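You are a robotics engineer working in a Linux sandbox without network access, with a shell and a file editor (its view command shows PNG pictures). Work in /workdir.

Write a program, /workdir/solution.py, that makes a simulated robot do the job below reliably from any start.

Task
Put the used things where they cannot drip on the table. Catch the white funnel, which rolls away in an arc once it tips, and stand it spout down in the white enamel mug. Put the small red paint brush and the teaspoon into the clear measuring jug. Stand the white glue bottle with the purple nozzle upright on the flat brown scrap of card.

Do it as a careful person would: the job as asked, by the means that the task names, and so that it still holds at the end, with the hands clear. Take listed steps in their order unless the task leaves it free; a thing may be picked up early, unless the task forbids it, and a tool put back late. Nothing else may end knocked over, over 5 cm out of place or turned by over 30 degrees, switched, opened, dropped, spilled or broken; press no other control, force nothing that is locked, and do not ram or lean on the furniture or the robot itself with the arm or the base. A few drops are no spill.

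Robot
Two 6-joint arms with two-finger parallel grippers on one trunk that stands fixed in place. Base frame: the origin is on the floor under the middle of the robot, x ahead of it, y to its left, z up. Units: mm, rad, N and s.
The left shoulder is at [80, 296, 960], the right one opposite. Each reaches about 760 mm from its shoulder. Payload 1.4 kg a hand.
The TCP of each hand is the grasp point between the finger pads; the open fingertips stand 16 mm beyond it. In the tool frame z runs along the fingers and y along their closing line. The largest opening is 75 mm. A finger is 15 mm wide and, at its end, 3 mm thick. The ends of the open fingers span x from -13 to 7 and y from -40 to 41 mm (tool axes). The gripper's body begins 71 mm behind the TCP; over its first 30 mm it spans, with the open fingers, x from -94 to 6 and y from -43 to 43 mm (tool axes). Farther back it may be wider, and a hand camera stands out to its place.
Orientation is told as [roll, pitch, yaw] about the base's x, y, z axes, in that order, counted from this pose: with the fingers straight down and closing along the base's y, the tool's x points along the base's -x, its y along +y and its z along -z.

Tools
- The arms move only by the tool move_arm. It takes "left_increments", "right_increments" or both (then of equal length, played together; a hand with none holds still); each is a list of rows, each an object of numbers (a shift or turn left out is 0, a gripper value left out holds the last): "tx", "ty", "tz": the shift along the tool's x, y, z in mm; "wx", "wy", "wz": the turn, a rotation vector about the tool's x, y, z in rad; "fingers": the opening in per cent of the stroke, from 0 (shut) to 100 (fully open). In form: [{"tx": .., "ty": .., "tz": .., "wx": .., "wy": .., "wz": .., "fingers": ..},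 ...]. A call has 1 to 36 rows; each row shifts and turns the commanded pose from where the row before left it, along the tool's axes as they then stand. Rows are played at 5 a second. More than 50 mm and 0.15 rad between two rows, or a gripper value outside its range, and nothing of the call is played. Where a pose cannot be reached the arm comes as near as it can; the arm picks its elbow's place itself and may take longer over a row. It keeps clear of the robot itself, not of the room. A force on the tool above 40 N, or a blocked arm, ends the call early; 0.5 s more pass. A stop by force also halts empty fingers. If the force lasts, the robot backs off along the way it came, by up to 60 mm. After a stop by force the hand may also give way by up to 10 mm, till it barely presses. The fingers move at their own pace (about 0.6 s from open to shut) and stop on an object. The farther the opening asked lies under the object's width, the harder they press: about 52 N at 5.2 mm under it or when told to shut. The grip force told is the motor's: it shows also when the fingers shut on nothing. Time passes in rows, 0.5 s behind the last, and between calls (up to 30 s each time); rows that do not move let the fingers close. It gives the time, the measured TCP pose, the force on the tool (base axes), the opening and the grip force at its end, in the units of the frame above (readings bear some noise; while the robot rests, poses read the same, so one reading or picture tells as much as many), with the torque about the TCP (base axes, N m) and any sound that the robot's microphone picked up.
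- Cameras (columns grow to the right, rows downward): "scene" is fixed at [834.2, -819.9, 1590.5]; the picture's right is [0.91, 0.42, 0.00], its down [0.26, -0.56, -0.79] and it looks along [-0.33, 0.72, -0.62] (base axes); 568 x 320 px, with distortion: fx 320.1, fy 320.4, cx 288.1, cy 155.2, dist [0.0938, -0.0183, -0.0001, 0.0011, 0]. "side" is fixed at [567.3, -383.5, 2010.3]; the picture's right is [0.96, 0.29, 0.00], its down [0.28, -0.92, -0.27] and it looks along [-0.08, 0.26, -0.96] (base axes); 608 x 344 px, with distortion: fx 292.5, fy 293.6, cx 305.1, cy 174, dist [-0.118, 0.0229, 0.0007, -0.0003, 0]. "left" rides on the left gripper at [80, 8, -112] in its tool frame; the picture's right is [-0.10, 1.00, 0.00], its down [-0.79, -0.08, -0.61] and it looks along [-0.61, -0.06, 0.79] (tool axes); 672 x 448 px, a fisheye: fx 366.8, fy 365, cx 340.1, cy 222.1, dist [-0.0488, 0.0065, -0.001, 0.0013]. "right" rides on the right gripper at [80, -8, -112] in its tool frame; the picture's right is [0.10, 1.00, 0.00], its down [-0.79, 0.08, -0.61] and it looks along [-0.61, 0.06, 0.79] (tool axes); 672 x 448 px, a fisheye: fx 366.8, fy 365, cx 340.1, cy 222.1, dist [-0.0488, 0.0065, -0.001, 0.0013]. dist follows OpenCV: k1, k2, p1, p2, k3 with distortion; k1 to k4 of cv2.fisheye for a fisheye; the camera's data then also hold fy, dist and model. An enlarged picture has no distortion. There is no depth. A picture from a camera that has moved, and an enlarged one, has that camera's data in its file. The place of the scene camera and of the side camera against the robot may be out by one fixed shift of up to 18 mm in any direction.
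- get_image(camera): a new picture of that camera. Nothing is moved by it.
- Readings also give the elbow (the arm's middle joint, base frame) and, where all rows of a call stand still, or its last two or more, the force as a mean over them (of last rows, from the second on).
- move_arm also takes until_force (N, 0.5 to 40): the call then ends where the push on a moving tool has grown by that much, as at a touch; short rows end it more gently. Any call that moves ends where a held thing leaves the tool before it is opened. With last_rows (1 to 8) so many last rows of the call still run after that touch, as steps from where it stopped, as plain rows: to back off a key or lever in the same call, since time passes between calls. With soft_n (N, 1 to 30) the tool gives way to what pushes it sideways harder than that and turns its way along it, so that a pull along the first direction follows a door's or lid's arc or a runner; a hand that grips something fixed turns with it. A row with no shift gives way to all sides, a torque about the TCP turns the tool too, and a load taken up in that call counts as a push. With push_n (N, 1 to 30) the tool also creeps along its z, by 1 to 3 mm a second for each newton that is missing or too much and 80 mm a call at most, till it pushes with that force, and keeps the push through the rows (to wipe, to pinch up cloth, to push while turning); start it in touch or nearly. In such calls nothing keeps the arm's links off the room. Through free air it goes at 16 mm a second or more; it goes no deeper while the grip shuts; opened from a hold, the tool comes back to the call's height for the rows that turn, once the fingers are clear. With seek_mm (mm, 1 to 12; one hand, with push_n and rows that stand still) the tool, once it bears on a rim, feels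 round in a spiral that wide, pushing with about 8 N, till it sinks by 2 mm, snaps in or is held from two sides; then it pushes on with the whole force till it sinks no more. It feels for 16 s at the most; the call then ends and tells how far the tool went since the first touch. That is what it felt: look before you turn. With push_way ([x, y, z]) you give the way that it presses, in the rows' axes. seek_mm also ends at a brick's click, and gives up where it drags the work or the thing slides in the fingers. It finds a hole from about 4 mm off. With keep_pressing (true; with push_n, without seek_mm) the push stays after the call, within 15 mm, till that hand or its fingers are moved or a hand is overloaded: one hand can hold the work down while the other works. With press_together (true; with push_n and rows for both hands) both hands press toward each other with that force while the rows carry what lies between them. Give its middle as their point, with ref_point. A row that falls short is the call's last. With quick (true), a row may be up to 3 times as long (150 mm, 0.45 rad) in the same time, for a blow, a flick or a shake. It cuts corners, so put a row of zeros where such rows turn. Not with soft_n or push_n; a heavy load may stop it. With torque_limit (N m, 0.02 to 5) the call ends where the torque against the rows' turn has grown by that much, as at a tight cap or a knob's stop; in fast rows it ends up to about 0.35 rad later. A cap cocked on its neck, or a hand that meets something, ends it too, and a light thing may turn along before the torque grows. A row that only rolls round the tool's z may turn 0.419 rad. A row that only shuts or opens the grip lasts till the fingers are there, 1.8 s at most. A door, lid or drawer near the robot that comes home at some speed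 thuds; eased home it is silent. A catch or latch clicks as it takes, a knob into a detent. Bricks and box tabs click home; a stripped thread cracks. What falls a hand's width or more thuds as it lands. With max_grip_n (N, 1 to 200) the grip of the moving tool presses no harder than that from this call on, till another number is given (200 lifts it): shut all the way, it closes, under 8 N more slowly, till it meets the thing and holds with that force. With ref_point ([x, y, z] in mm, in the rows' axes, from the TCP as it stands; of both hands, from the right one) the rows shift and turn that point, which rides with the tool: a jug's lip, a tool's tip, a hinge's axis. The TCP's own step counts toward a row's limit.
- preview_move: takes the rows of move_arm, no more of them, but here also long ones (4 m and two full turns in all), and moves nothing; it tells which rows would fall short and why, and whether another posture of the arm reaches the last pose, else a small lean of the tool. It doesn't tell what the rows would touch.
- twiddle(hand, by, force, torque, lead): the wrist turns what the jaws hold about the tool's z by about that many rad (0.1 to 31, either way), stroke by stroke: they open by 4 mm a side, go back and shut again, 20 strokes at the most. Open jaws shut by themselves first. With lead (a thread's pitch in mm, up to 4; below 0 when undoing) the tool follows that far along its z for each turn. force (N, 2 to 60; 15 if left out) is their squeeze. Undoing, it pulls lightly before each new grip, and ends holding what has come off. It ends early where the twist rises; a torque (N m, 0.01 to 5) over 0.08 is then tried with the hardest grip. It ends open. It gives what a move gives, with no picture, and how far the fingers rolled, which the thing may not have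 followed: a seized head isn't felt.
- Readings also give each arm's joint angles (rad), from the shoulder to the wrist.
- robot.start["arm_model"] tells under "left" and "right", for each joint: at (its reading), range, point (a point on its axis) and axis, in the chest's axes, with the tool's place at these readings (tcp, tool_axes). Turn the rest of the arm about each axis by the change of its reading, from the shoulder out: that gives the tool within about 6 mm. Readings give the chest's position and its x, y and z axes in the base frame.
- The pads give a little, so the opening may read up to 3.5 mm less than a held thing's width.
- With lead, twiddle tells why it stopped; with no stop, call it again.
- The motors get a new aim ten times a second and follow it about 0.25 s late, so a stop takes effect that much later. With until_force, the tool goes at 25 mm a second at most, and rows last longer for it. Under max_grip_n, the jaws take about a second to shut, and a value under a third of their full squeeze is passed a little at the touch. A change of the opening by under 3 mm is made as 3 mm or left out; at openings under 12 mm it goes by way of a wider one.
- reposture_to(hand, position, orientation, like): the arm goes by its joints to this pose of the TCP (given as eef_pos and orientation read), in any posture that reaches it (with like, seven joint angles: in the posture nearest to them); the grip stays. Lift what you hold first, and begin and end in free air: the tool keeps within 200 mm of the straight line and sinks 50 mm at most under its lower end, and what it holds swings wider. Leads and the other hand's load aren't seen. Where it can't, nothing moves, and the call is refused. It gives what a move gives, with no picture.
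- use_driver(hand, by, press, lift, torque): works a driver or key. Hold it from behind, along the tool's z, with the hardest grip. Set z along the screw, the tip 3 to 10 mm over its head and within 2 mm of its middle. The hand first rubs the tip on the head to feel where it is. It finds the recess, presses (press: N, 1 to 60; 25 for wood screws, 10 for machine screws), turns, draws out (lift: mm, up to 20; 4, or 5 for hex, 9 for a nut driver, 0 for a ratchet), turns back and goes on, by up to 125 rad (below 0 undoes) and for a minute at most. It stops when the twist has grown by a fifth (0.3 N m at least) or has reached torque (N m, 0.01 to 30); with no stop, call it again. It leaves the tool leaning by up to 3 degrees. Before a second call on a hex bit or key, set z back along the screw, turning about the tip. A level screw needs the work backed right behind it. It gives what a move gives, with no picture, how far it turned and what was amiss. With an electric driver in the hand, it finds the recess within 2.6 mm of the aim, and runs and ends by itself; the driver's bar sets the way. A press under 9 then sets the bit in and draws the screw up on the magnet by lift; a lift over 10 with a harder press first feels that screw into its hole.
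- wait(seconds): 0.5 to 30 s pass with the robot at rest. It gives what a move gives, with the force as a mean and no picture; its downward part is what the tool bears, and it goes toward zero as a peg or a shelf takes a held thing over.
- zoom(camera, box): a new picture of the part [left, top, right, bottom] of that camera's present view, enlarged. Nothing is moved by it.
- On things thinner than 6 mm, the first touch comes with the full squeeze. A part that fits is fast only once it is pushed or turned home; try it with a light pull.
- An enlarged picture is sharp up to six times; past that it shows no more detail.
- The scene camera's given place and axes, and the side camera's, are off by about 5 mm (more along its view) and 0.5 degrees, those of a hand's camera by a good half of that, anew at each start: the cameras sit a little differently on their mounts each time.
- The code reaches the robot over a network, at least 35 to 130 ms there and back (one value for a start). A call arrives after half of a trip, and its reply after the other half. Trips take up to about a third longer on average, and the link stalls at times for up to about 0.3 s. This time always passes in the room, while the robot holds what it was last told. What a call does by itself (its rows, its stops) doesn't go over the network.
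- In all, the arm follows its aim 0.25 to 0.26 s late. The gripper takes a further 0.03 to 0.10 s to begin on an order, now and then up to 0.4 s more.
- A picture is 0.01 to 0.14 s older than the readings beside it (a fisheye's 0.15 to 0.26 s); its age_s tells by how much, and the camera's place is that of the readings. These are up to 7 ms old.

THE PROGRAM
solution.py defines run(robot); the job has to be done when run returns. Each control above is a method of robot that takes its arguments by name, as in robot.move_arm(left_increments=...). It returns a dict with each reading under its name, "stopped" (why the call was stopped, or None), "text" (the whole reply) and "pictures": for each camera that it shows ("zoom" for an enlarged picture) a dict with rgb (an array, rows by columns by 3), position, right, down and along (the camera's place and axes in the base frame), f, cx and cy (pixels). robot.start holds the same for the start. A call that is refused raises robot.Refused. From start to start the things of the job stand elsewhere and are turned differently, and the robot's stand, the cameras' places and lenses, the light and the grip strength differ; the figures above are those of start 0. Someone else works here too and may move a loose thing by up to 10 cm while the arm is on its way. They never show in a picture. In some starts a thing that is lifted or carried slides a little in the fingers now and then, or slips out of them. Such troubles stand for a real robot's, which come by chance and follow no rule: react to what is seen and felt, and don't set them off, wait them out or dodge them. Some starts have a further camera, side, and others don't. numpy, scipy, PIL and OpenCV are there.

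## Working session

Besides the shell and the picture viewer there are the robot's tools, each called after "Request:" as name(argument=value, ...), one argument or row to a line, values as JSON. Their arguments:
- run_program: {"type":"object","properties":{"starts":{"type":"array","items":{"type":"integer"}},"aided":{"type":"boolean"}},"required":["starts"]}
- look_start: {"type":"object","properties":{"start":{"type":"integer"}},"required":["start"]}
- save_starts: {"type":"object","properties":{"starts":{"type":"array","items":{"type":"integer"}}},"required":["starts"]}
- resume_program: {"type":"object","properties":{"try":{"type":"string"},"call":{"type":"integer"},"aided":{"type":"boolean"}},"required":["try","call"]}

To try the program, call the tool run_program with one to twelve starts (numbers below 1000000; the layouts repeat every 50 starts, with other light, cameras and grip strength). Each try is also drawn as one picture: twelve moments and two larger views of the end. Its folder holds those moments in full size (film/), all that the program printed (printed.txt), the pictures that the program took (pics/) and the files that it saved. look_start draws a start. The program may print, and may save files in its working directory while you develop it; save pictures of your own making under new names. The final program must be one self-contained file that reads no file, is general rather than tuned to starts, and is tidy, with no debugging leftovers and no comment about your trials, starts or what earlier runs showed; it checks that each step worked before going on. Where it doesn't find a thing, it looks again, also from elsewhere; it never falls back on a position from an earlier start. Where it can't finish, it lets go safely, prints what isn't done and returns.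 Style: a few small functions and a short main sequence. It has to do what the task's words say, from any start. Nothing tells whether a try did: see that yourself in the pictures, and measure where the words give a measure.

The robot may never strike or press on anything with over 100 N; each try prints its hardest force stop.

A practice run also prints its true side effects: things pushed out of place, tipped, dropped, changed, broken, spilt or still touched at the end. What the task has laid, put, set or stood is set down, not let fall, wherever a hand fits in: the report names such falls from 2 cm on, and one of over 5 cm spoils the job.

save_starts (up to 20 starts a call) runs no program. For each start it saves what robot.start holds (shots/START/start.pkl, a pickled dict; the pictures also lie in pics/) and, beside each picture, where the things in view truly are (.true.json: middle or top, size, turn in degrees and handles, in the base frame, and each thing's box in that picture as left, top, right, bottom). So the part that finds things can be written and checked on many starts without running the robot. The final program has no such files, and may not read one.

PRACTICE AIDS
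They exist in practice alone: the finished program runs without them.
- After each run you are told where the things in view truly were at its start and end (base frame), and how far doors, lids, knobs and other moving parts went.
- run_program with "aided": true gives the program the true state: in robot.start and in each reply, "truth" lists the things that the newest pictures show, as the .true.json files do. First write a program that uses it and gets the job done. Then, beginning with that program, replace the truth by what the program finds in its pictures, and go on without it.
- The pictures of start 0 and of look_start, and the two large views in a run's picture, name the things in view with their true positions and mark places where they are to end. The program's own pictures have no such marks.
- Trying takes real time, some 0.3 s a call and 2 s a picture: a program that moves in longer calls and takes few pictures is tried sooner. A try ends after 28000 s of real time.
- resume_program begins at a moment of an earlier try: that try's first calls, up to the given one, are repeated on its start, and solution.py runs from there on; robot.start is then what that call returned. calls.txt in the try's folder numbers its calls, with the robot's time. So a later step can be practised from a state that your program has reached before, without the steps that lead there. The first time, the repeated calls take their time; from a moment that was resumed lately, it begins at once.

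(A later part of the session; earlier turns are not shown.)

```bash
cd /workdir && sed -n 1,520p solution.py
```

```text
"""Funnel into the mug, brush and teaspoon into the jug, glue bottle onto the card.

The wood grain of the table serves as a map on which the cameras and the arms'
joint offsets are calibrated. Things are found by matching their shapes in all
views, and every grip, path and release is planned clear of what was seen.
Poses are 4 x 4 matrices in the base frame; lengths are mm, angles rad.
"""
from collections import namedtuple
from itertools import product

import cv2
import numpy as np
from scipy.ndimage import gaussian_filter1d, minimum_filter1d
from scipy.optimize import least_squares
from scipy.spatial import cKDTree
from scipy.spatial.transform import Rotation

TABLE = 880.0
AREA = (280, 900, -720, 640)  # x and y limits of the part of the table that is mapped
SIDE = {"left": 1, "right": -1}
RNG = np.random.default_rng(0)


class Trouble(Exception):
    """A step did not go as planned."""


# ---------------------------------------------------------------- poses

def vec(*parts):
    return np.stack(np.broadcast_arrays(*parts), -1).astype(float)


def norm(v):
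    return np.linalg.norm(v, axis=-1)


def shift(x=0.0, y=0.0, z=0.0):
    p = vec(x, y, z)
    pose = np.tile(np.eye(4), p.shape[:-1] + (1, 1))
    pose[..., :3, 3] = p
    return pose


def turn(axis, angle):
    i, j = {"x": (1, 2), "y": (2, 0), "z": (0, 1)}[axis]
    pose = shift(np.zeros(np.shape(angle)))
    pose[..., i, i] = pose[..., j, j] = np.cos(angle)
    pose[..., j, i], pose[..., i, j] = np.sin(angle), -np.sin(angle)
    return pose


def inv(pose):
    return np.linalg.inv(pose)


def apply(pose, points):
    return points @ np.swapaxes(pose[..., :3, :3], -1, -2) + pose[..., None, :3, 3]


def from_six(six):
    """Pose from a shift and a rotation vector."""
    six = np.asarray(six, float)
    pose = shift(six[..., 0], six[..., 1], six[..., 2])
    pose[..., :3, :3] = Rotation.from_rotvec(six[..., 3:].reshape(-1, 3)).as_matrix().reshape(six.shape[:-1] + (3, 3))
    return pose


def to_six(pose):
    return np.concatenate([pose[..., :3, 3], Rotation.from_matrix(pose[..., :3, :3]).as_rotvec()], -1)


def gap(a, b):
    """How far apart two poses are: mm, with a turn counted at 100 mm from the axis."""
    six = to_six(inv(a) @ b)
    return max(norm(six[:3]), 100 * norm(six[3:]))


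def on_table(x, y, yaw=0.0):
    return shift(x, y, TABLE) @ turn("z", yaw)


def lattice(xs, ys, zs, pitch):
    axes = [np.linspace(lo, hi, int((hi - lo) / pitch) + 1) for lo, hi in (xs, ys, zs)]
    return vec(*np.meshgrid(*axes)).reshape(-1, 3)


def evolve(merit, x, sigma, rounds, brood, keep, shrink):
    """The row of greatest merit, and that merit, found by mutating the best rows of x."""
    score = merit(x)
    for _ in range(rounds):
        kept = np.argsort(-score)[:keep]
        young = x[RNG.choice(kept, brood)] + RNG.normal(size=(brood, x.shape[1])) * sigma
        x, score, sigma = np.vstack([x[kept], young]), np.r_[score[kept], merit(young)], sigma * shrink
    return x[score.argmax()], score.max()


# ---------------------------------------------------------------- kinematics

DOWN = turn("y", np.pi)
UPPER_ARM, FOREARM, CRANK = 264.0, 252.2, 0.2402
JOINT_LOW = np.array([-2.0, -1.53, CRANK + 0.1, -1.53, -1.53, -2.05])
JOINT_HIGH = np.array([2.0, 2.05, 3.05, 1.53, 1.53, 2.05])


def links(hand, q):
    """Frames of shoulder, elbow, forearm end, wrist and tool."""
    q = np.moveaxis(q, -1, 0)
    shoulder = shift(60, 300 * SIDE[hand], 960) @ turn("z", q[0]) @ shift(20) @ turn("y", q[1])
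    elbow = shoulder @ shift(z=UPPER_ARM) @ turn("y", q[2] - CRANK)
    forearm = elbow @ shift(z=FOREARM) @ turn("y", q[3] + CRANK)
    wrist = forearm @ shift(z=74) @ turn("x", -q[4])
    return shoulder, elbow, forearm, wrist, wrist @ turn("z", q[5]) @ shift(44, 0, 166.5)


def forward(hand, q):
    return links(hand, q)[-1]


def inverse(hand, tool):
    """Joint angles for tool poses; out of reach, the elbow comes out overstretched."""
    x, y, z = np.moveaxis((tool @ shift(-44, 0, -166.5))[..., :3, 3] - [60, 300 * SIDE[hand], 960], -1, 0)
    yaw = np.arctan2(y, x)
    local = turn("z", -yaw) @ tool
    pitch = (np.arctan2(local[..., 0, 2], local[..., 2, 2]) + 1.2) % (2 * np.pi) - 1.2
    r, z = np.hypot(x, y) - 20 - 74 * np.sin(pitch), z - 74 * np.cos(pitch)
    stretch = (r * r + z * z - UPPER_ARM ** 2 - FOREARM ** 2) / (2 * UPPER_ARM * FOREARM)
    bend = np.arccos(np.clip(stretch, -1, 1)) - np.maximum(stretch - 1, 0)
    lean = np.arctan2(r, z) - np.arctan2(FOREARM * np.sin(bend), UPPER_ARM + FOREARM * np.cos(bend))
    return vec(yaw, lean, bend + CRANK, pitch - lean - bend - CRANK,
               np.arcsin(np.clip(local[..., 1, 2], -1, 1)), np.arctan2(local[..., 1, 0], local[..., 1, 1]))


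def joint_room(q, bend):
    """How far the joints are from their ends. A nearly straight elbow bears and feels badly, so it keeps some bend."""
    return np.minimum(np.minimum(q - JOINT_LOW, JOINT_HIGH - q).min(-1), 0.4 * (q[..., 2] - CRANK - bend))


def outreach(q):
    """How far the wrist is in front of the shoulder's upright axis; behind it the arm would have to flip."""
    pitches = np.cumsum(q[..., 1:4] + [0, -CRANK, CRANK], -1)
    return 20 + np.sin(pitches) @ [UPPER_ARM, FOREARM, 74]


def read_pose(reply, hand):
    pose = shift(*reply[hand + "_eef_pos"])
    pose[:3, :3] = Rotation.from_euler("xyz", reply[hand + "_orientation"]).as_matrix()
    return pose @ DOWN


def hand_balls(opening):
    """The gripper and its camera as balls (x, y, z, radius) in the tool frame."""
    rows = [(12, 4, (3, -5)), (1, 5, (2, -8, -18)), (-13, 7, (1, -16, -32)), (-28, 9, (0, -20, -38, -55)),
            (-44, 11, (-2, -24, -44, -64, -84)), (-60, 14, (-3, -30, -57, -84))]
    fingers = [(x, side * (opening / 2 + r - 1.5), z, r) for z, r, xs in rows for x in xs for side in (-1, 1)]
    body = [(x, y, z, 19) for x in (-12, -44, -76) for y in (-26, 0, 26) for z in (-72, -90)]
    camera = [(x, 0, -120, 9) for x in (5, 20, 35, 50, 65)] + [(86, 0, -120, 23)]
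    return np.array(fingers + body + camera + [(-44, 0, -115, 35)], float)


def arm_balls(hand, q, opening):
    """Centres and radii of balls that cover an arm, the hand's first."""
    parts = [[(0, 0, z, 50) for z in (0, 90, 180)],
             [(0, 0, 0, 55)] + [(x, 0, z, 44) for x, z in ((-45, 60), (-32, 125), (-16, 190))],
             [(0, 0, 0, 48), (-15, 0, 40, 42)], [(0, 0, 5, 40), (-62, 0, 0, 40)], hand_balls(opening)]
    parts, frames = [np.array(p, float) for p in parts[::-1]], links(hand, q)[::-1]
    return (np.concatenate([apply(f, p[:, :3]) for f, p in zip(frames, parts)], -2),
            np.concatenate([p[:, 3] for p in parts]))


# ---------------------------------------------------------------- views

CELL = 1.5  # mm per pixel of a plan, which is a picture of a level plane: rows along x, columns along y
PLAN_SIZE = (int((AREA[3] - AREA[2]) / CELL), int((AREA[1] - AREA[0]) / CELL))
FAR = 3000.0
LINEAR = ((np.arange(256) / 255) ** 2.2).astype(np.float32)


def plan_to_base(z):
    return np.array([[0, CELL, AREA[0]], [CELL, 0, AREA[2]], [0, 0, z], [0, 0, 1]])


def cells_to_points(rows, columns, z):
    return vec(AREA[0] + rows * CELL, AREA[2] + columns * CELL, z)


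def sample(image, u, v):
    return cv2.remap(image, u.astype(np.float32), v.astype(np.float32), cv2.INTER_LINEAR)


def blur(image, sigma):
    return cv2.GaussianBlur(image, (0, 0), sigma)


def disc(size):
    return cv2.getStructuringElement(cv2.MORPH_ELLIPSE, (int(size) | 1, int(size) | 1))


def picture_pose(picture):
    pose = shift(*picture["position"])
    pose[:3, :3] = Rotation.from_matrix(np.array([picture[k] for k in ("right", "down", "along")]).T).as_matrix()
    return pose


def lens_matrix(picture):
    return np.array([[picture["f"], 0, picture["cx"]], [0, picture.get("fy", picture["f"]), picture["cy"]], [0, 0, 1]])


class View:
    """An undistorted picture, its camera's pose, and for each pixel how far the sight is clear."""

    def __init__(self, picture, camera, pose):
        self.camera, self.pose, self.charted = camera, pose, True
        self.rgb, self.lens = picture["rgb"], lens_matrix(picture)
        self.clear = np.full(self.rgb.shape[:2], FAR, np.float32)
        if picture.get("model") == "fisheye":
            flat = np.array([[360.0, 0, 490], [0, 360, 310], [0, 0, 1]])
            maps = cv2.fisheye.initUndistortRectifyMap(self.lens, np.array(picture["dist"], float), np.eye(3),
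                                                       flat, (980, 580), cv2.CV_32FC1)
            self.rgb = cv2.remap(self.rgb, *maps, cv2.INTER_LINEAR, borderMode=cv2.BORDER_REPLICATE)
            self.clear, self.lens = cv2.remap(self.clear, *maps, cv2.INTER_NEAREST), flat

    def matrix(self):
        return self.lens @ inv(self.pose)[:3]

    def project(self, points):
        """Pixels and depths of points."""
        matrix = self.matrix()
        p = points @ matrix[:, :3].T + matrix[:, 3]
        return p[..., :2] / np.maximum(p[..., 2:], 1.0), p[..., 2]

    def hide(self, centres, radii):
        """Mask out what a set of balls covers."""
        pixels, depths = self.project(centres[:, None] + radii[:, None, None] * BALL)
        cover = np.full_like(self.clear, FAR)
        for k in np.argsort(-depths.min(1)):
            if depths[k].min() > 10 and abs(pixels[k]).max() < 1e4:
                cv2.fillConvexPoly(cover, cv2.convexHull(pixels[k].astype(np.int32)), depths[k].min())
        self.clear = np.minimum(self.clear, cover)

    def shows(self, points):
        pixels, depth = self.project(points)
        return (((pixels > 0) & (pixels < self.clear.shape[::-1])).all(1) & (depth > 30)).any()

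    def plan(self, image, z=TABLE):
        """The image as it would lie in the plane at height z."""
        return cv2.warpPerspective(image, self.matrix() @ plan_to_base(z), PLAN_SIZE,
                                   flags=cv2.INTER_LINEAR | cv2.WARP_INVERSE_MAP)

    def weight(self, z=TABLE):
        """How well each cell of that plane is seen: 0 where hidden or seen too flat."""
        x, y, height = self.pose[:3, 3] - [AREA[0], AREA[2], z]
        dx = np.arange(PLAN_SIZE[1], dtype=np.float32)[:, None] * CELL - np.float32(x)
        dy = np.arange(PLAN_SIZE[0], dtype=np.float32) * CELL - np.float32(y)
        steep = height / np.sqrt(dx * dx + dy * dy + height * height)
        ahead = dx * self.pose[0, 2] + dy * self.pose[1, 2] > height * self.pose[2, 2]
        return (np.clip(3 * steep - 1.1, 0, 1) * ahead * (self.plan(self.clear, z) > 0.99 * FAR)).astype(np.float32)


def spiral(count):
    """Points spread evenly over the unit sphere."""
    z, angle = np.linspace(-1, 1, count), np.arange(count) * 2.39996
    return vec(np.sqrt(1 - z * z) * np.cos(angle), np.sqrt(1 - z * z) * np.sin(angle), z)


BALL = spiral(48)


# ---------------------------------------------------------------- calibration on the wood grain

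def wood(view):
    """Where on the table the view shows the colour of its wood."""
    r, g, b = cv2.split(view.rgb.astype(np.float32))
    mask = (r > 45) & (r < 252) & (r - b > 0.17 * r) & (g > 0.42 * r) & (g < 0.88 * r) & (g > 1.06 * b)
    return view.plan(mask.astype(np.float32))


def warmth(view):
    """Log of red minus blue, which glare leaves unchanged."""
    r, _, b = cv2.split(cv2.LUT(view.rgb, LINEAR))
    return view.plan(np.log(np.maximum(r - b, 0.004)))


def band(image, seen, fine, coarse):
    """The detail of an image between two scales, from where it is seen alone."""
    sharp, soft = (blur(image * seen, sigma) / (blur(seen, sigma) + 1e-4) for sigma in (fine, coarse))
    return sharp - soft


def grain(view):
    """Coarse and fine grain of the bare table as a plan, and where it is seen."""
    seen = cv2.erode((wood(view) > 0.9) * (view.weight() > 0.1).astype(np.float32), disc(3))
    tone, cover = warmth(view), blur(seen, 16) + 1e-4
    bands = [band(tone, seen, *scales) for scales in ((3.3, 13), (1, 4.6))]
    return np.array([np.clip(b / np.sqrt(blur(b * b * seen, 16) / cover + 1e-4), -3, 3) * seen for b in bands]), seen


def grain_map(views):
    """The mean grain of several views, and where any of them sees it."""
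    bands, seen = zip(*map(grain, views))
    return sum(bands) / np.maximum(sum(seen), 1), sum(seen) > 0


def table_hits(pose, rays):
    rays = rays @ np.swapaxes(pose[..., :3, :3], -1, -2)
    return pose[..., None, :3, 3] + rays * ((TABLE - pose[..., 2, 3])[..., None] / rays[..., 2])[..., None]


def register(views, chart, doubt, tries=0):
    """Move the pose that the views share, about as far as doubt (mm, rad) allows, till their grain fits the chart."""
    view, (bands, seen) = views[0], grain_map(views)
    rows, columns = np.nonzero(seen)
    if len(rows) < 4000:
        return False
    rays = apply(inv(view.pose), cells_to_points(rows, columns, TABLE))
    odds = np.maximum(norm(rays), 250) ** -2.0
    pick = RNG.choice(len(rows), 3000, p=odds / odds.sum())
    rays, values, sigma = rays[pick], bands[:, rows[pick], columns[pick]], np.repeat(doubt, 3)

    def lookup(x, layer, count):
        hits = table_hits(view.pose @ from_six(x), rays[:count])
        return sample(chart[layer], (hits[..., 1] - AREA[2]) / CELL, (hits[..., 0] - AREA[0]) / CELL)

    def likeness(x, layer, count):
        found, own = lookup(x, layer, count), values[layer, :count]
        return found @ own / np.sqrt((own @ own) * ((found * found).sum(-1) + 0.1 * count))

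    def polish(x, count):
        for layer in (0,) * 6 + (1,) * 8:
            step = np.repeat([0.7, 0.7 / np.median(norm(rays))], 3) * (2 - layer)
            found = lookup(np.vstack([x, x + np.diag(step), x - np.diag(step)]), layer, count)
            slope, error = (found[1:7] - found[7:]) / (2 * step[:, None]), values[layer, :count] - found[0]
            trust = slope * (found[0] != 0) / (1 + error ** 2) * (60 / count)
            x = x + 1.4 * np.linalg.solve(trust @ slope.T + np.diag(sigma ** -2), trust @ error - x / sigma ** 2)
        return x

    starts = np.vstack([np.zeros(6), RNG.normal(size=(tries, 6)) * sigma])
    starts = np.array([polish(x, 1000) for x in starts[np.argsort(-likeness(starts, 0, 800))[:5]]])
    x = polish(starts[likeness(starts, 1, 3000).argmax()], 3000)
    if likeness(x[None], 1, 3000)[0] < 0.3 or abs(x / sigma).max() > 4:
        return False
    pose = view.pose @ from_six(x)
    for view in views:
        view.pose = pose
    return True


def recharted(pose, old, new):
    """A pose found on a chart drawn from camera pose old, if that camera really stands at new."""
    spots = vec(pose[0, 3] + np.array([0, 100, 0]), pose[1, 3] + np.array([0, 0, 100]), TABLE)
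    a, b, c = table_hits(new, apply(inv(old), spots))[:, :2] @ [1, 1j]
    change = ((b - a) - 1j * (c - a)) / 200
    return (shift(a.real, a.imag, TABLE + (pose[2, 3] - TABLE) * abs(change)) @ turn("z", np.angle(change))
            @ shift(*-pose[:3, 3]) @ pose)


def calibrate(arms, views, chart_camera, chart_doubt):
    """Fit joint offsets, camera mounts and the chart camera's pose to registered hand views."""
    sigma = np.array([0.012, 0.017, 0.022, 0.045, 0.045, 0.045, 3, 3, 3, 0.005, 0.005, 0.005] * 2
                     + list(np.repeat(chart_doubt, 3)))

    def unpack(x):
        x = x * sigma
        for arm, part in zip(arms.values(), (x[:12], x[12:24])):
            arm.offset, arm.mount = part[:6], arm.given_mount @ from_six(part[6:])
        return chart_camera @ from_six(x[24:])

    def misfit(x):
        camera, rows = unpack(x), []
        for view in views:
            arm = arms[view.camera]
            seen = recharted(view.pose, chart_camera, camera) @ inv(arm.mount)
            rows.append(to_six(inv(forward(arm.hand, view.joints + arm.offset)) @ seen) / np.repeat([1.6, 0.005], 3))
        rows = np.ravel(rows)
        return np.r_[rows / (1 + rows ** 2 / 6) ** 0.25, x]

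    return unpack(least_squares(misfit, np.zeros(len(sigma)), xtol=1e-3, ftol=1e-4).x)


# ---------------------------------------------------------------- shapes of the things

# Weights for the logs of red, green and blue that make a part stand out from the table.
WHITE, PALE, STEEL, RED, PURPLE, TAN, SHADE, GLINT = np.array([
    [-4, 3.5, 2.5], [-7, 3, 4], [-12, 3, 5], [7, -9, 3], [1, -4, 4], [-8, 12, 0.5], [-15, 5, 0], [-17, 0, 22]])


def marks(points, normals, colour, line=False):
    """Rows of point, outward normal, colour weights, and whether the part shows as a line instead of an edge."""
    return np.hstack([points, normals / norm(normals)[:, None], np.tile([*colour, line], (len(points), 1))])


def lathe(colour, *rows, pitch=5.0):
    """Marks on a body with oval sections, from rows of z, half sizes along x and y, and x of the middle."""
    rows = np.array([(*row, row[1], 0) if len(row) == 2 else (*row, 0)[:4] for row in rows], float)
    lengths = np.r_[0, np.cumsum(norm(np.diff(rows[:, :3], axis=0)))]
    fine = np.array([np.interp(np.arange(0, lengths[-1], 0.1), lengths, column) for column in rows.T]).T
    fine = gaussian_filter1d(fine, 5, axis=0, mode="nearest")
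    slope = np.gradient(fine, axis=0)
    bend = abs(np.gradient(np.unwrap(np.arctan2(slope[:, 0], slope[:, 2]))))
    index = np.unique(np.cumsum(norm(slope[:, :3]) / pitch + bend / 0.25).astype(int), return_index=True)[1]
    rings = []
    for (z, a, b, x), (dz, da, db, dx) in zip(fine[index], slope[index]):
        angle = np.linspace(0, 2 * np.pi, max(24, 4 * int(1.5 * max(a, b) / pitch)), endpoint=False)
        c, s = np.cos(angle), np.sin(angle)
        reach = np.hypot(a * c, b * s)
        rings.append(marks(vec(x + a * a * c / reach, b * b * s / reach, z),
                           vec(c * dz, s * dz, -(a * da * c * c + b * db * s * s) / reach - dx * c), colour))
    return np.vstack(rings)


def wire(colour, path, radius):
    """Marks on a wire along a path; one of no thickness shows as a line."""
    along = np.gradient(path, axis=0)
    first = np.cross(along, [0.3, 0.7, 0.65])
    first, second = (v / norm(v)[:, None] for v in (first, np.cross(along, first)))
    normals = np.vstack([np.cos(a) * first + np.sin(a) * second for a in np.arange(24) * np.pi / 12])
    return marks(np.tile(path, (24, 1)) + radius * normals, normals, colour, radius == 0)


def arc(radius, z, start=-np.pi, end=np.pi, beak=0):
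    angle = np.arange(start, end, 5 / radius)
    radius = radius + beak * np.exp(-((angle - np.pi) / 0.3) ** 2)
    return vec(radius * np.cos(angle), radius * np.sin(angle), z)


def strap(*corners):
    """A path in the x-z plane."""
    lengths = np.r_[0, np.cumsum(norm(np.diff(corners, axis=0)))]
    x, z = (np.interp(np.arange(0, lengths[-1], 5), lengths, column) for column in np.transpose(corners))
    return vec(x, 0, z)


def moved(pose, part):
    return np.hstack([apply(pose, part[:, :3]), part[:, 3:6] @ pose[:3, :3].T, part[:, 6:]])


def sheet(y, z, x):
    """Marks on the outside of the rim of a tan rectangle with these half sizes."""
    rim = wire(TAN, strap((0, z), (y, z), (y, -z), (-y, -z), (-y, z), (0, z)), 1)
    return moved(shift(x) @ turn("z", np.pi / 2), rim[(rim[:, :3] * rim[:, 3:6]).sum(1) > 2])


def thinned(points, pitch):
    return points[np.unique(np.round(points[:, :3] / pitch), axis=0, return_index=True)[1]]


# Each thing's z is its long axis, pointing up when it stands; handles and the funnel's tab point along x.
FLAT = turn("y", -np.pi / 2)
PARTS = {
    "funnel": [lathe(WHITE, (0, 4), (0, 6.5), (52, 8.8), (116, 56), (117, 57.5), (125, 57.5), (125, 54)),
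               moved(shift(z=124) @ inv(FLAT), lathe(WHITE, (59, 1, 11), (73, 1, 11), (77, 1, 7), (77, 0.5, 1)))],
    "mug": [lathe(WHITE, (0, 36), (0, 39), (4, 41), (74, 42)), lathe(PALE, (76, 44), (79, 44), (80, 43), (80, 40)),
            wire(WHITE, strap((43, 25), (57, 28), (67, 38), (70, 48), (67, 58), (57, 68), (43, 71)), 6)],
    "jug": [lathe(SHADE, (5, 50), (140, 59.5)), wire(GLINT, arc(47, 3), 0), wire(GLINT, arc(58, 144, -2.6, 2.6), 0),
            np.vstack([wire(GLINT, arc(58, 144, 2.6, 3.7, 13), 0),
                       wire(GLINT, strap((62, 131), (75, 131), (86, 127), (94, 117), (97, 100), (95, 35)), 8)])],
    "bottle": [lathe(PURPLE, (132, 14.5), (149, 14.5), (151, 7.5), (175, 3.5), (175, 1)),
               lathe(PALE, (0, 28, 16), (0, 31, 19), (4, 34, 22), (100, 34, 22), (128, 15, 14), (131, 13))],
    "brush": [lathe(STEEL, (1, 1, 2), (1, 5, 20), (40, 7, 21), (73, 7, 21)),
              lathe(RED, (80, 6.5, 20), (106, 5.5, 9), (122, 5.5, 9), (152, 5.5, 12.5), (168, 4.5, 11.5), (178, 1, 2))],
    "spoon": [lathe(STEEL, (0, 1, 2, 2), (8, 4, 10.5), (24, 6.5, 15, -1), (38, 5, 10.5), (46, 2, 3.5, 3),
                    (62, 1.7, 2.3, 4.5), (100, 1.7, 3.8, -1), (132, 1.7, 4.8, -5), (140, 1, 2, -5.5), pitch=4)],
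    "card": [sheet(39, 59, 0)],
    "block": [sheet(30, 54, 29)],  # the cork sanding block, which is only in the way
}
MARKS = {name: np.vstack(parts) for name, parts in PARTS.items()}
SHAPES = {name: thinned(rows[:, :3], 4) for name, rows in MARKS.items()}
SPARSE = {name: thinned(points, np.sqrt(len(points)) / 3.3) for name, points in SHAPES.items()}
# The ways a thing can rest on the table, each with the height at which its section is easiest to spot.
RESTS = {"funnel": [(shift(z=125) @ turn("x", np.pi), 4), (shift(55, 0, 5.5) @ turn("y", -1.155), 30)],
         "bottle": [(shift(), 140), (shift(88, 0, 21) @ FLAT @ turn("z", np.pi / 2), 21)],
         "spoon": [(shift(70, 0, 7) @ FLAT, 6), (shift(70, 0, 3) @ turn("y", -1.5) @ turn("z", np.pi), 9)],
         "brush": [(shift(88, 0, 6.5) @ FLAT, 6)], "card": [(shift(z=2) @ FLAT, 2)],
         "block": [(FLAT, 29)], "mug": [(shift(), 78)], "jug": [(shift(), 147)]}


# ---------------------------------------------------------------- fitting and finding things

Fit = namedtuple("Fit", "match pose")
SURE, SEEN = 0.5, 0.38  # matches that need no second thought, and that count as found at all
STEP = 0.75
ACROSS = np.arange(-28, 29) * STEP  # where the colours are sampled across an outline
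LOGS = np.log(np.arange(256, dtype=np.float32) + 14)


def outline(name, pose, view, rows):
    """The marks that the view shows on the thing's outline, in the base frame."""
    rows = moved(pose, rows)
    rays = rows[:, :3] - view.pose[:3, 3]
    rays /= norm(rays)[:, None]
    facing = (rays * rows[:, 3:6]).sum(1)
    rows[:, 3:6] -= facing[:, None] * rays
    rows = rows[np.argsort(abs(facing))[:np.count_nonzero(abs(facing) < 0.15)]]
    pixels, depth = view.project(rows[:, :3])
    rows = rows[sample(view.clear, *pixels.T[:, None])[0] * (depth > 30) > np.maximum(depth, 0)] if len(rows) else rows
    if not len(rows):
        return rows
    pixels, depth = view.project(rows[:, :3] + 4.5 * rows[:, 3:6])
    size = np.median(depth) / view.lens[0, 0]
    apart = cKDTree(view.project(apply(pose, SHAPES[name]))[0]).query(pixels)[0] * size
    outer = np.nonzero((apart > 3.3) | (rows[:, 9] > 0))[0]
    return rows[outer[np.unique(np.c_[pixels * size / 4, rows[:, 9]].round()[outer], axis=0, return_index=True)[1]]]


def responses(name, pose, views, rows=None):
    """Marks on the outlines, their weights, and how much like an outline the pictures look across each."""
    found = [(np.zeros((0, 10)), np.zeros(0), np.zeros((0, len(ACROSS))))]
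    for view in views:
        if not view.shows(apply(pose, SHAPES[name][::25])):
            continue
        own = outline(name, pose, view, MARKS[name] if rows is None else rows)
        if len(own):
            pixels, depth = view.project(own[:, None, :3] + ACROSS[:, None] * own[:, None, 3:6])
            u, v = np.moveaxis(pixels, -1, 0)
            tone = np.einsum("nsc,nc->ns", LOGS[sample(view.rgb, u, v)], own[:, 6:9])
            sharp = view.lens[0, 0] / np.median(depth)
            sigma = max(0.8, 1 / sharp) / STEP
            answer = np.where(own[:, 9:] > 0, -2 * sigma ** 2 * gaussian_filter1d(tone, sigma, order=2),
                              -2.5 * sigma * gaussian_filter1d(tone, sigma, order=1))
            seen = minimum_filter1d(sample(view.clear, u, v) > depth, 7)
```

```bash
cd /workdir && sed -n 520,1010p solution.py
```

```text
            seen = minimum_filter1d(sample(view.clear, u, v) > depth, 7)
            found.append((own, seen[:, len(ACROSS) // 2] * np.clip(sharp, 0.4, 2), answer / (1 + abs(answer)) * seen))
    return [np.concatenate(column) for column in zip(*found)]


def fit(name, pose, views, axes, doubt, rows=None):
    """Move a pose along and about given axes, as far as doubt allows, till its outlines fit the views."""
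    total, doubt = np.zeros(6), np.array(doubt, float)
    for width in (4, 2, 0.7):
        now = axes @ from_six(total)
        own, weight, answer = responses(name, now @ inv(axes) @ pose, views, rows)
        if weight.sum() < 5:
            return Fit(0.0, pose)
        own, table = moved(inv(now), own), gaussian_filter1d(np.maximum(answer, -0.1), width / STEP) * np.sqrt(1 + width)
        lever, table = np.hstack([own[:, 3:6], np.cross(own[:, :3], own[:, 3:6])]) / STEP, table.astype(np.float32)

        def merit(x):
            u = x @ lever.T + len(ACROSS) // 2
            found = sample(table, u, np.broadcast_to(np.arange(len(own)), u.shape)) @ weight / (weight.sum() + 20)
            return found - 0.006 * (((x + total) / (doubt + 1e-9)) ** 2).sum(1)

        sigma = doubt * min(1, 3 * width / doubt[:3].max())
        starts = RNG.normal(size=(150, 6)) * sigma * np.linspace(0, 1.3, 150)[:, None]
        total += evolve(merit, starts, sigma / 3, 7, 60, 8, 0.72)[0]
    pose = axes @ from_six(total) @ inv(axes) @ pose
    return Fit(match(name, pose, views, rows), pose)


def match(name, pose, views, rows=None):
    """How well the pictures show a thing's outline at a pose, from 0 to 1."""
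    _, weight, answer = responses(name, pose, views, rows)
    return answer[:, abs(ACROSS) < 1.6].max(1) @ weight / (weight.sum() + 10)


def middle(name, pose):
    return apply(pose, SHAPES[name]).mean(0)


def best(fits):
    return max(fits, key=lambda found: found[0])


def upright(pose):
    return abs(pose[2, 2]) > 0.97


def landed(name, pose):
    """A thing's pose once it has come straight down onto the table."""
    return shift(z=TABLE - apply(pose, SHAPES[name])[:, 2].min()) @ pose


def displacement(name, pose, views, sags=(0,)):
    """By which shift the views show a thing, or its first part, away from a pose. The slim spoon is easily mistaken."""
    for sag in sags:
        found = best(fit(name, shift(z=-sag) @ pose, views, shift(), (7, 7, 4, 0, 0, 0), rows)
                     for rows in (MARKS[name], PARTS[name][0]))
        if found.match > (SURE if name == "spoon" else SEEN):
            return found._replace(pose=found.pose @ inv(pose))
    return Fit(0.0, shift())


def fit_resting(name, pose, views):
    for doubt in (9, 3):
        spin = 0 if upright(pose) and name != "bottle" else doubt / 45
        found = fit(name, pose, views, shift(*middle(name, pose)), (doubt, doubt, 0, 0, 0, spin))
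        pose = found.pose
    return found


def best_spin(name, pose, views):
    """An upright thing turned so that its last part, the one that isn't round, fits best."""
    poses = pose @ turn("z", np.arange(36) * np.pi / 18)
    scores = [match(name, spun, views, PARTS[name][-1]) for spun in poses]
    return poses[gaussian_filter1d(scores, 0.7, mode="wrap").argmax()]


def settle(name, pose, views):
    """A thing on the table fitted from a rough place; if it stands, its turn is found too."""
    for _ in range(2 * upright(pose)):
        pose = fit_resting(name, best_spin(name, pose, views), views).pose
    return fit_resting(name, pose, views)


def relief(views, colour, z):
    """The views' common picture of the level plane at height z: what stands out there in a colour."""
    total, weights = np.zeros(PLAN_SIZE[::-1], np.float32), 1
    for view in views:
        weight = view.weight(z)
        if weight.any():
            tone = cv2.LUT(view.plan(view.rgb, z), LOGS) @ colour.astype(np.float32)
            detail = band(np.maximum(tone, np.median(tone[weight > 0]) - 1), weight, 1, 12)
            total, weights = total + weight * detail / (1.5 + abs(detail)), weights + weight
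    return total / weights


def stencil(rows):
    """A filter that answers to these marks of a level section, centred on the origin."""
    image = np.zeros((141, 141), np.float32)
    for offset, edge, line in ((-2.5, 1, -1), (0, 0, 2), (2.5, -1, -1)):
        place = np.round((rows[:, :2] + offset * (1 + rows[:, 9:]) * rows[:, 3:5]) / CELL).astype(int) + 70
        np.add.at(image, tuple(place.T), np.where(rows[:, 9] > 0, line, edge))
    return blur(image, 1)


def seeds(name, rest, height, views, free, count=3):
    """Likely poses of a thing that rests in one way on the free cells; each quarter of its section has to show."""
    rows = moved(rest, MARKS[name])
    rows = thinned(rows[(abs(rows[:, 2] - height) < 6) & (abs(rows[:, 5]) < 0.35)] * [1, 1, 0, *[1] * 7], 3)
    quarter = 2 * (rows[:, 0] > np.median(rows[:, 0])) + (rows[:, 1] > 0)
    colours, tint = np.unique(rows[:, 6:9], axis=0, return_inverse=True)
    images = [relief(views, colour, TABLE + height) for colour in colours]

    def answer(yaw, part):
        return sum(cv2.filter2D(images[k], -1, stencil(moved(turn("z", yaw), rows[part & (tint == k)])))
                   for k in np.unique(tint[part])) / part.sum()

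    peaks, yaws = np.full(free.shape, -1.0), np.zeros(free.shape)
    for yaw in np.arange(1 if upright(rest) else 48) * np.pi / 24:
        score = np.min([answer(yaw, quarter == k) for k in range(4)], 0)
        better = free & (score > peaks)
        peaks[better], yaws[better] = score[better], yaw
    for _ in range(count):
        row, column = np.unravel_index(peaks.argmax(), peaks.shape)
        cv2.circle(peaks, (int(column), int(row)), 20, -1, -1)
        yield on_table(*cells_to_points(row, column, 0)[:2], yaws[row, column]) @ rest


def search(name, views, free):
    """Fits of a thing at its likeliest places on the free cells of the table."""
    return [settle(name, pose, views) for rest, height in RESTS[name] for pose in seeds(name, rest, height, views, free)]


def built_up(views):
    """Cells taken by large things that stand along the back of the table."""
    covered = (sum(view.weight() * (0.55 - wood(view)) for view in views) > 0).astype(np.uint8)
    covered = cv2.morphologyEx(cv2.morphologyEx(covered, cv2.MORPH_CLOSE, disc(9)), cv2.MORPH_OPEN, disc(25))
    labels = cv2.connectedComponents(covered)[1]
    behind = np.isin(labels, labels[-30:][covered[-30:] > 0]).astype(np.uint8)
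    return cv2.erode(cv2.dilate(behind, disc(75)), disc(55)) > 0


# ---------------------------------------------------------------- moving

ROBOT_BODY = np.vstack([lattice((0, 150), (-220, 220), (900, 900), 20), lattice((-30, 50), (-40, 40), (900, 1700), 25)])


def between(a, b, share):
    """Poses on the straight way from a to b."""
    return a @ from_six(np.multiply.outer(share, to_six(inv(a) @ b)))


class Arm:
    """One arm with its calibration, its commanded pose and what it holds."""

    def __init__(self, robot, hand):
        self.robot, self.hand, self.reply = robot, hand, robot.start
        self.command = read_pose(robot.start, hand)
        self.offset, self.trim = np.zeros(6), shift()
        self.mount = self.given_mount = inv(self.command) @ picture_pose(robot.start["pictures"][hand])
        self.thing = self.hold = self.grip = None  # the held thing, the tool's pose in its frame, the kind of grip

    def read_joints(self):
        return inverse(self.hand, read_pose(self.reply, self.hand))

    def joints(self):
        return self.read_joints() + self.offset

    def aimed_joints(self):
        return inverse(self.hand, self.command) + self.offset

    def pose(self):
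        return self.trim @ forward(self.hand, self.joints())

    def width(self):
        return self.reply[self.hand + "_grip_width"]

    def balls(self, q=None, opening=None):
        return arm_balls(self.hand, self.joints() if q is None else q, self.width() if opening is None else opening)

    def heed(self, reply, command):
        """Take in the reply to a move that was to end with this commanded pose."""
        stopped = reply["stopped"] or next((key for key in reply if "out of reach" in key), None)
        self.reply, self.command = reply, read_pose(reply, self.hand) if stopped else command
        if stopped:
            raise Trouble(f"the {self.hand} arm stopped: {stopped}")

    def send(self, rows, command):
        self.heed(self.robot.move_arm(**{self.hand + "_increments": rows}), command)

    def send_pose(self, pose):
        position, angles = pose[:3, 3].tolist(), Rotation.from_matrix((pose @ DOWN)[:3, :3]).as_euler("xyz").tolist()
        self.heed(self.robot.reposture_to(hand=self.hand, position=position, orientation=angles), pose)

    def play(self, way, speed):
        """Follow way(share), which gives joint angles, with a soft start and end."""
        for count in range(3, 400):
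            share = np.linspace(0, 1, count + 1)
            motors = way(share ** 2 * (3 - 2 * share)) - self.offset
            poses = forward(self.hand, np.clip(motors, JOINT_LOW, JOINT_HIGH))
            poses[0] = self.command
            steps = to_six(inv(poses[:-1]) @ poses[1:])
            if norm(steps[1:, :3]).max() < speed / 5 and norm(steps[1:, 3:]).max() < min(0.13, speed / 1400):
                break
        if self.thing == "bottle":  # under its weight the tool hangs so far below its aim that rows may end as blocked
            for pose in poses[2 - count % 2::2]:
                self.send_pose(pose)
            return
        rows = [dict(zip(("tx", "ty", "tz", "wx", "wy", "wz"), step.tolist())) for step in steps]
        for first in range(0, count, 36):
            self.send(rows[first:first + 36], poses[min(first + 36, count)])

    def swing(self, goal, speed=200):
        """Move by the joints, keeping up what the command leads by to bear a load."""
        start, self.trim = self.aimed_joints(), shift()
        goal = goal + (start - self.joints()) * (self.thing == "bottle")
        self.play(lambda share: start + np.outer(share, goal - start), speed)

    def slide(self, aim, speed=60):
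        """Move the commanded pose on a straight line, to that of these joint angles."""
        start, goal = forward(self.hand, np.array([self.aimed_joints(), aim]))
        self.play(lambda share: inverse(self.hand, between(start, goal, share)), speed)

    def solve(self, pose):
        return inverse(self.hand, inv(self.trim) @ pose)

    def nudge(self, goal, speed):
        """Slide by what is missing to a pose, so that the command keeps its lead against friction and load."""
        self.slide(self.aimed_joints() + self.solve(goal) - self.joints(), speed)

    def reach(self, goal, speed=60, within=6, nudges=1):
        """Go to a pose in short stages and take out the error that is left. If something blocks the way, go back."""
        start, stages = self.aimed_joints(), int(gap(self.pose(), goal) / 55) + 1
        for pose in between(self.pose(), goal, np.minimum(np.arange(1, stages + nudges + 1) / stages, 1)):
            self.nudge(pose, speed)
            if gap(self.pose(), goal) < within:
                return
            if norm((self.command - read_pose(self.reply, self.hand))[:3, 3]) > 32 + 45 * (self.thing == "bottle"):
                self.slide(start)
                raise Trouble(f"something is in the way of the {self.hand} arm")

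    def fingers(self, opening):
        self.send([{"fingers": float(np.clip(opening / 0.75, 0, 100))}], self.command)

    def holding(self):
        """Whether the fingers still have their thing; the bottle's nozzle alone gives no hold."""
        return self.thing is not None and self.width() > (20 if self.thing == "bottle" else 0.7)


class Space:
    """Free space for one arm among a cloud of obstacle points."""

    def __init__(self, arm, cloud):
        self.arm, self.tree = arm, cKDTree(np.vstack([cloud, ROBOT_BODY]), 32)
        self.load = apply(inv(arm.hold), SPARSE[arm.thing]) if arm.thing else np.zeros((0, 3))

    def gaps(self, centres, radii, limit=45):
        return np.minimum(self.tree.query(centres, distance_upper_bound=limit + np.max(radii))[0] - radii, limit)

    def hand_room(self, q, opening=None, touching=0, limit=45):
        """Least gap of the arm from obstacles and table; so many of its first balls may just touch the table."""
        centres, radii = self.arm.balls(q, opening)
        centres, radii = centres[..., :-2, :], radii[:-2]
        gaps = [self.gaps(centres[..., part, :], radii[part], limit).min(-1) for part in (radii < 12, radii >= 12)]
        heights = centres[..., 2] - TABLE - radii
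        heights[..., :touching] = 4 * (heights[..., :touching] + 6)
        return np.min(gaps + [heights.min(-1)], 0)

    def room(self, q):
        """Least gap of the arm and of what it holds. A load that is high up or beyond the table's edge counts as tight."""
        x, _, z = np.moveaxis(load := apply(forward(self.arm.hand, q), self.load), -1, 0)
        gaps = np.min([self.gaps(load, 2), z - TABLE, np.maximum(np.minimum(x - 330, 1290 - z), 18)], 0)
        return np.min([self.hand_room(q), gaps.min(-1, initial=99), outreach(q) - 45], 0)

    def route(self, goal):
        """Joint waypoints from where the arm is to goal; only near these two may the way be tight."""
        start = self.arm.joints()
        ends = np.array([start, goal])
        tight = self.room(ends) - 4

        def clear(a, b):
            q = np.linspace(a, b, int(abs(b - a).max() / 0.035) + 3)
            least = np.minimum(need, (tight + need * norm(q[:, None] - ends)).min(1))
            return (self.room(q[2::4]) >= least[2::4]).all() and (self.room(q) >= least).all()

        for need, spread in ((35, 0.25), (25, 0.45), (12, 0.6)):
            if clear(start, goal):
                return [goal]
            vias = start + RNG.uniform(-0.1, 1.1, (300, 1)) * (goal - start) + RNG.normal(size=(300, 6)) * spread
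            vias = vias[(joint_room(vias - self.arm.offset, 0.55) > 0.05) & (self.room(vias) > need + 5)]
            firsts, lasts = [], []
            for via in vias[np.argsort(norm(vias - start) + norm(vias - goal))[:60]]:
                out, home = clear(start, via), clear(goal, via)
                if out and home:
                    return [via, goal]
                firsts, lasts = firsts + [via] * int(out), lasts + [via] * int(home)
            for a, b in product(firsts[:8], lasts[:8]):
                if clear(a, b):
                    return [a, b, goal]
        raise Trouble(f"no clear way for the {self.arm.hand} arm")


# ---------------------------------------------------------------- the work cell

PARKED = np.array([-0.25, -0.75, 1.85, 1.2, 0, 0])  # joint angles of the right arm; the left mirrors them
SURVEY = np.array([[0.67, 0.15, 1.27, 1.41, -0.45, -1.88], [-0.24, 0.49, 0.72, 1.4, 0.34, -1.83],
                   [0.37, 0.1, 1.1, 1.44, -0.12, 0.38], [-0.19, 0.21, 1.33, 0.93, 0.41, 1.87],
                   [-0.56, 0.52, 0.93, 1.09, 0.67, 1.85]])
UNSEEN = np.vstack([lattice((330, 660), (-700, 700), (1055, 1055), 20), lattice((660, 660), (-700, 700), (1055, 1260), 20)])
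WORK_AREA = lattice((340, 800), (-620, 560), (TABLE, TABLE + 140), 35)
NEARBY = 135  # how far around its last place a thing is looked for at first
HOME = {"funnel": "mug", "brush": "jug", "spoon": "jug", "bottle": "card"}


def mirrored(hand, q):
    return q * np.where([True, False, False, False, True, True], -SIDE[hand], 1)


def charted(views):
    return [view for view in views if view.charted]


class Cell:
    """The arms, the cameras and what is known about the things on the table."""

    def __init__(self, robot):
        self.robot = robot
        self.arms = {hand: Arm(robot, hand) for hand in SIDE}
        self.fixed = {name: picture_pose(robot.start["pictures"][name])
                      for name in ("side", "scene") if name in robot.start["pictures"]}
        self.chart, self.built, self.fixtures = None, None, UNSEEN
        self.things, self.first_seen, self.done, self.laid = {}, {}, set(), {name: [] for name in HOME}

    def other(self, arm):
        return self.arms["left" if arm.hand == "right" else "right"]

    def holder(self, name):
        return next((arm for arm in self.arms.values() if arm.thing == name), None)

    def where(self, name):
        arm = self.holder(name)
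        return arm.pose() @ inv(arm.hold) if arm else self.things[name]

    def cloud(self, arm, carried=None):
        """Obstacle points for an arm: as things are, or as they will be once it carries a thing alone."""
        other = self.other(arm)
        centres, radii = other.balls(mirrored(other.hand, PARKED) if carried else None)
        skin = (centres[:, None] + radii[:, None, None] * BALL).reshape(-1, 3)
        things = np.vstack([self.fixtures] + [apply(self.where(name), SHAPES[name])
                                              for name in self.things if name not in (carried, arm.thing, "card")])
        floors = [norm(things - self.things[name][:3, 3]) < 50 for name in ("mug", "jug") if name in self.things]
        return np.vstack([things[~(np.any(floors, 0) & (things[:, 2] < TABLE + 8) & (carried is not None))], skin])

    def travel(self, arm, goal):
        for q in Space(arm, self.cloud(arm)).route(goal):
            arm.swing(q)

    def park(self, arm):
        if abs(arm.joints() - mirrored(arm.hand, PARKED)).max() > 0.2:
            self.travel(arm, mirrored(arm.hand, PARKED))

    def masked(self, view):
        for arm in self.arms.values():
            centres, radii = arm.balls()
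            if view.camera == arm.hand:
                own = hand_balls(arm.width())
                own = own[own[:, 2] > -100]
                view.hide(apply(view.pose @ inv(arm.mount), own[:, :3]), own[:, 3] + 2.5)
            else:
                view.hide(centres, radii + 7)
        return view

    def hand_view(self, arm):
        """A new view from a hand. If it fits the chart, it trims the arm's pose."""
        arm.reply = self.robot.wait(seconds=0.5)
        plain = forward(arm.hand, arm.joints()) @ arm.mount
        view = View(self.robot.get_image(camera=arm.hand)["pictures"][arm.hand], arm.hand, plain)
        view.joints = arm.read_joints()
        self.masked(view)
        view.charted = self.chart is not None and register([view], self.chart, (5, 0.015), 600)
        if view.charted:
            arm.trim = view.pose @ inv(plain)
        view.pose = arm.trim @ plain
        return view

    def fixed_views(self, points):
        """Enlarged pictures from the fixed cameras that together show the points."""
        views = []
        for name, pose in self.fixed.items():
            picture = self.robot.start["pictures"][name]
            full, local = np.array(picture["rgb"].shape[1::-1]), apply(inv(pose), points)
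            pixels = cv2.projectPoints(local, np.zeros(3), np.zeros(3), lens_matrix(picture),
                                       np.array(picture.get("dist", np.zeros(5)), float))[0][:, 0]
            pixels = pixels[((pixels > 0) & (pixels < full)).all(1) & (norm(local[:, :2]) < 1.4 * local[:, 2])]
            if not len(pixels):
                continue
            size = full / np.clip(np.median(norm(local)) / picture["f"] / 1.15, 1.5, 5)
            low, span = pixels.min(0), np.ptp(pixels, axis=0) + 1
            counts = np.ceil(span / size / 0.97)
            for tile in np.unique((pixels - low) // (span / counts), axis=0):
                corner = np.clip(low + (tile + 0.5) * span / counts - size / 2, 0, full - size)
                zoom = self.robot.zoom(camera=name, box=np.r_[corner, corner + size].tolist())["pictures"]["zoom"]
                views.append(self.masked(View(zoom, name, pose)))
        return views

    def look(self, points=WORK_AREA):
        return [self.hand_view(arm) for arm in self.arms.values()] + self.fixed_views(points)

    def raise_arms(self):
        for arm in self.arms.values():
            pose = arm.pose()
            arm.slide(arm.solve(shift(z=max(1015 - pose[2, 3], 0)) @ pose), 150)
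            arm.swing(np.r_[arm.joints()[0], PARKED[1:]])
            arm.swing(mirrored(arm.hand, PARKED))

    def tour(self):
        """Hand views from all over the table."""
        views = []
        for arm in self.arms.values():
            for q in SURVEY:
                self.travel(arm, mirrored(arm.hand, q))
                views.append(self.hand_view(arm))
            self.park(arm)
        return views

    def calibrate(self, fixed, views):
        """Bring all cameras and both arms into agreement on the wood grain, as one fixed camera sees it."""
        main, *others = self.fixed
        for doubt, tries in (((10, 0.05), 4000), ((3, 0.008), 200), (None, 0)):
            self.chart = grain_map([view for view in fixed if view.camera == main])[0]
            if not tries:
                break
            sightings = [view for view in views if register([view], self.chart, doubt, tries)]
            if any(sum(view.camera == hand for view in sightings) < 2 for hand in SIDE):
                raise Trouble("the hand cameras could not be calibrated")
            self.fixed[main] = calibrate(self.arms, sightings, self.fixed[main], (doubt[0], 0.008 if tries > 200 else 0.002))
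            for view in fixed + views:
                arm = self.arms.get(view.camera)
                view.pose = forward(arm.hand, view.joints + arm.offset) @ arm.mount if arm else self.fixed[view.camera]
        for view in views:
            view.charted = register([view], self.chart, (3, 0.008), 200)
        for name in others:
            tiles = [view for view in fixed if view.camera == name]
            if tiles and register(tiles, self.chart, (8, 0.01), 600):
                self.fixed[name] = tiles[0].pose

    def survey(self):
        """Views of the table from all sides. The first ones calibrate and show what is built up on it."""
        fixed, views = self.fixed_views(WORK_AREA), self.tour()
        if self.built is None:
            self.calibrate(fixed, views)
            self.built = built_up(fixed + views)
            rows, columns = np.nonzero((self.built > cv2.erode(self.built.astype(np.uint8), disc(15)))[::6, ::6])
            self.fixtures = np.vstack([cells_to_points(6 * rows, 6 * columns, TABLE + z) for z in range(0, 370, 10)])
            block = self.seek("block", charted(fixed + views))
            self.things.update({"block": block.pose} if block.match > SURE else {})
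        return fixed + views

    def loose(self):
        """The things that are still to be moved or to take something up."""
        return [name for name in PARTS if any(name in job for job in HOME.items() if job[0] not in self.done)]

    def free_cells(self, name, centre, radius):
        """Where on the table, within a circle, the middle of a thing could be."""
        taken = self.built.astype(np.uint8)
        for other in set(self.things) - {name, "card"}:
            points = apply(self.where(other), SHAPES[other])
            cells = (points[points[:, 2] < TABLE + 40, 1::-1] - [AREA[2], AREA[0]]) / CELL
            if len(cells):
                cv2.fillConvexPoly(taken, cv2.convexHull(cells.astype(np.int32)), 1)
        taken[:20] = taken[-40:] = taken[:, :40] = taken[:, -20:] = 1
        near = norm((cells_to_points(*np.indices(taken.shape), 0) - centre)[..., :2]) < radius
        return near & (cv2.dilate(taken, disc(17)) == 0)

    def seek(self, name, views, centre=0, radius=FAR):
        """The best fit of a thing on the table. What looked the same when it was first seen elsewhere doesn't count."""
        place, before = self.first_seen.get(name, (0, []))
        fits = [found for found in search(name, views, self.free_cells(name, centre, radius))
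                if norm(middle(name, found.pose) - place) < 40 or found.match > match(name, found.pose, before) + 0.07]
        return best(fits + [Fit(0.0, shift())])

    def locate(self, name, views, radius=NEARBY):
        """Whether a thing is seen on the table: where it was, else around there. What stands in it moves along."""
        old, views = self.things.get(name), charted(views)
        if old is None:
            found = self.seek(name, views)
        else:
            found = fit_resting(name, old, views)
            if found.match < SURE:
                other = self.seek(name, views, middle(name, old), radius)
                found = other if other.match > max(found.match, SEEN) + 0.07 else found
            if upright(found.pose) and name != "bottle" and gap(found.pose, old) > 8:
```

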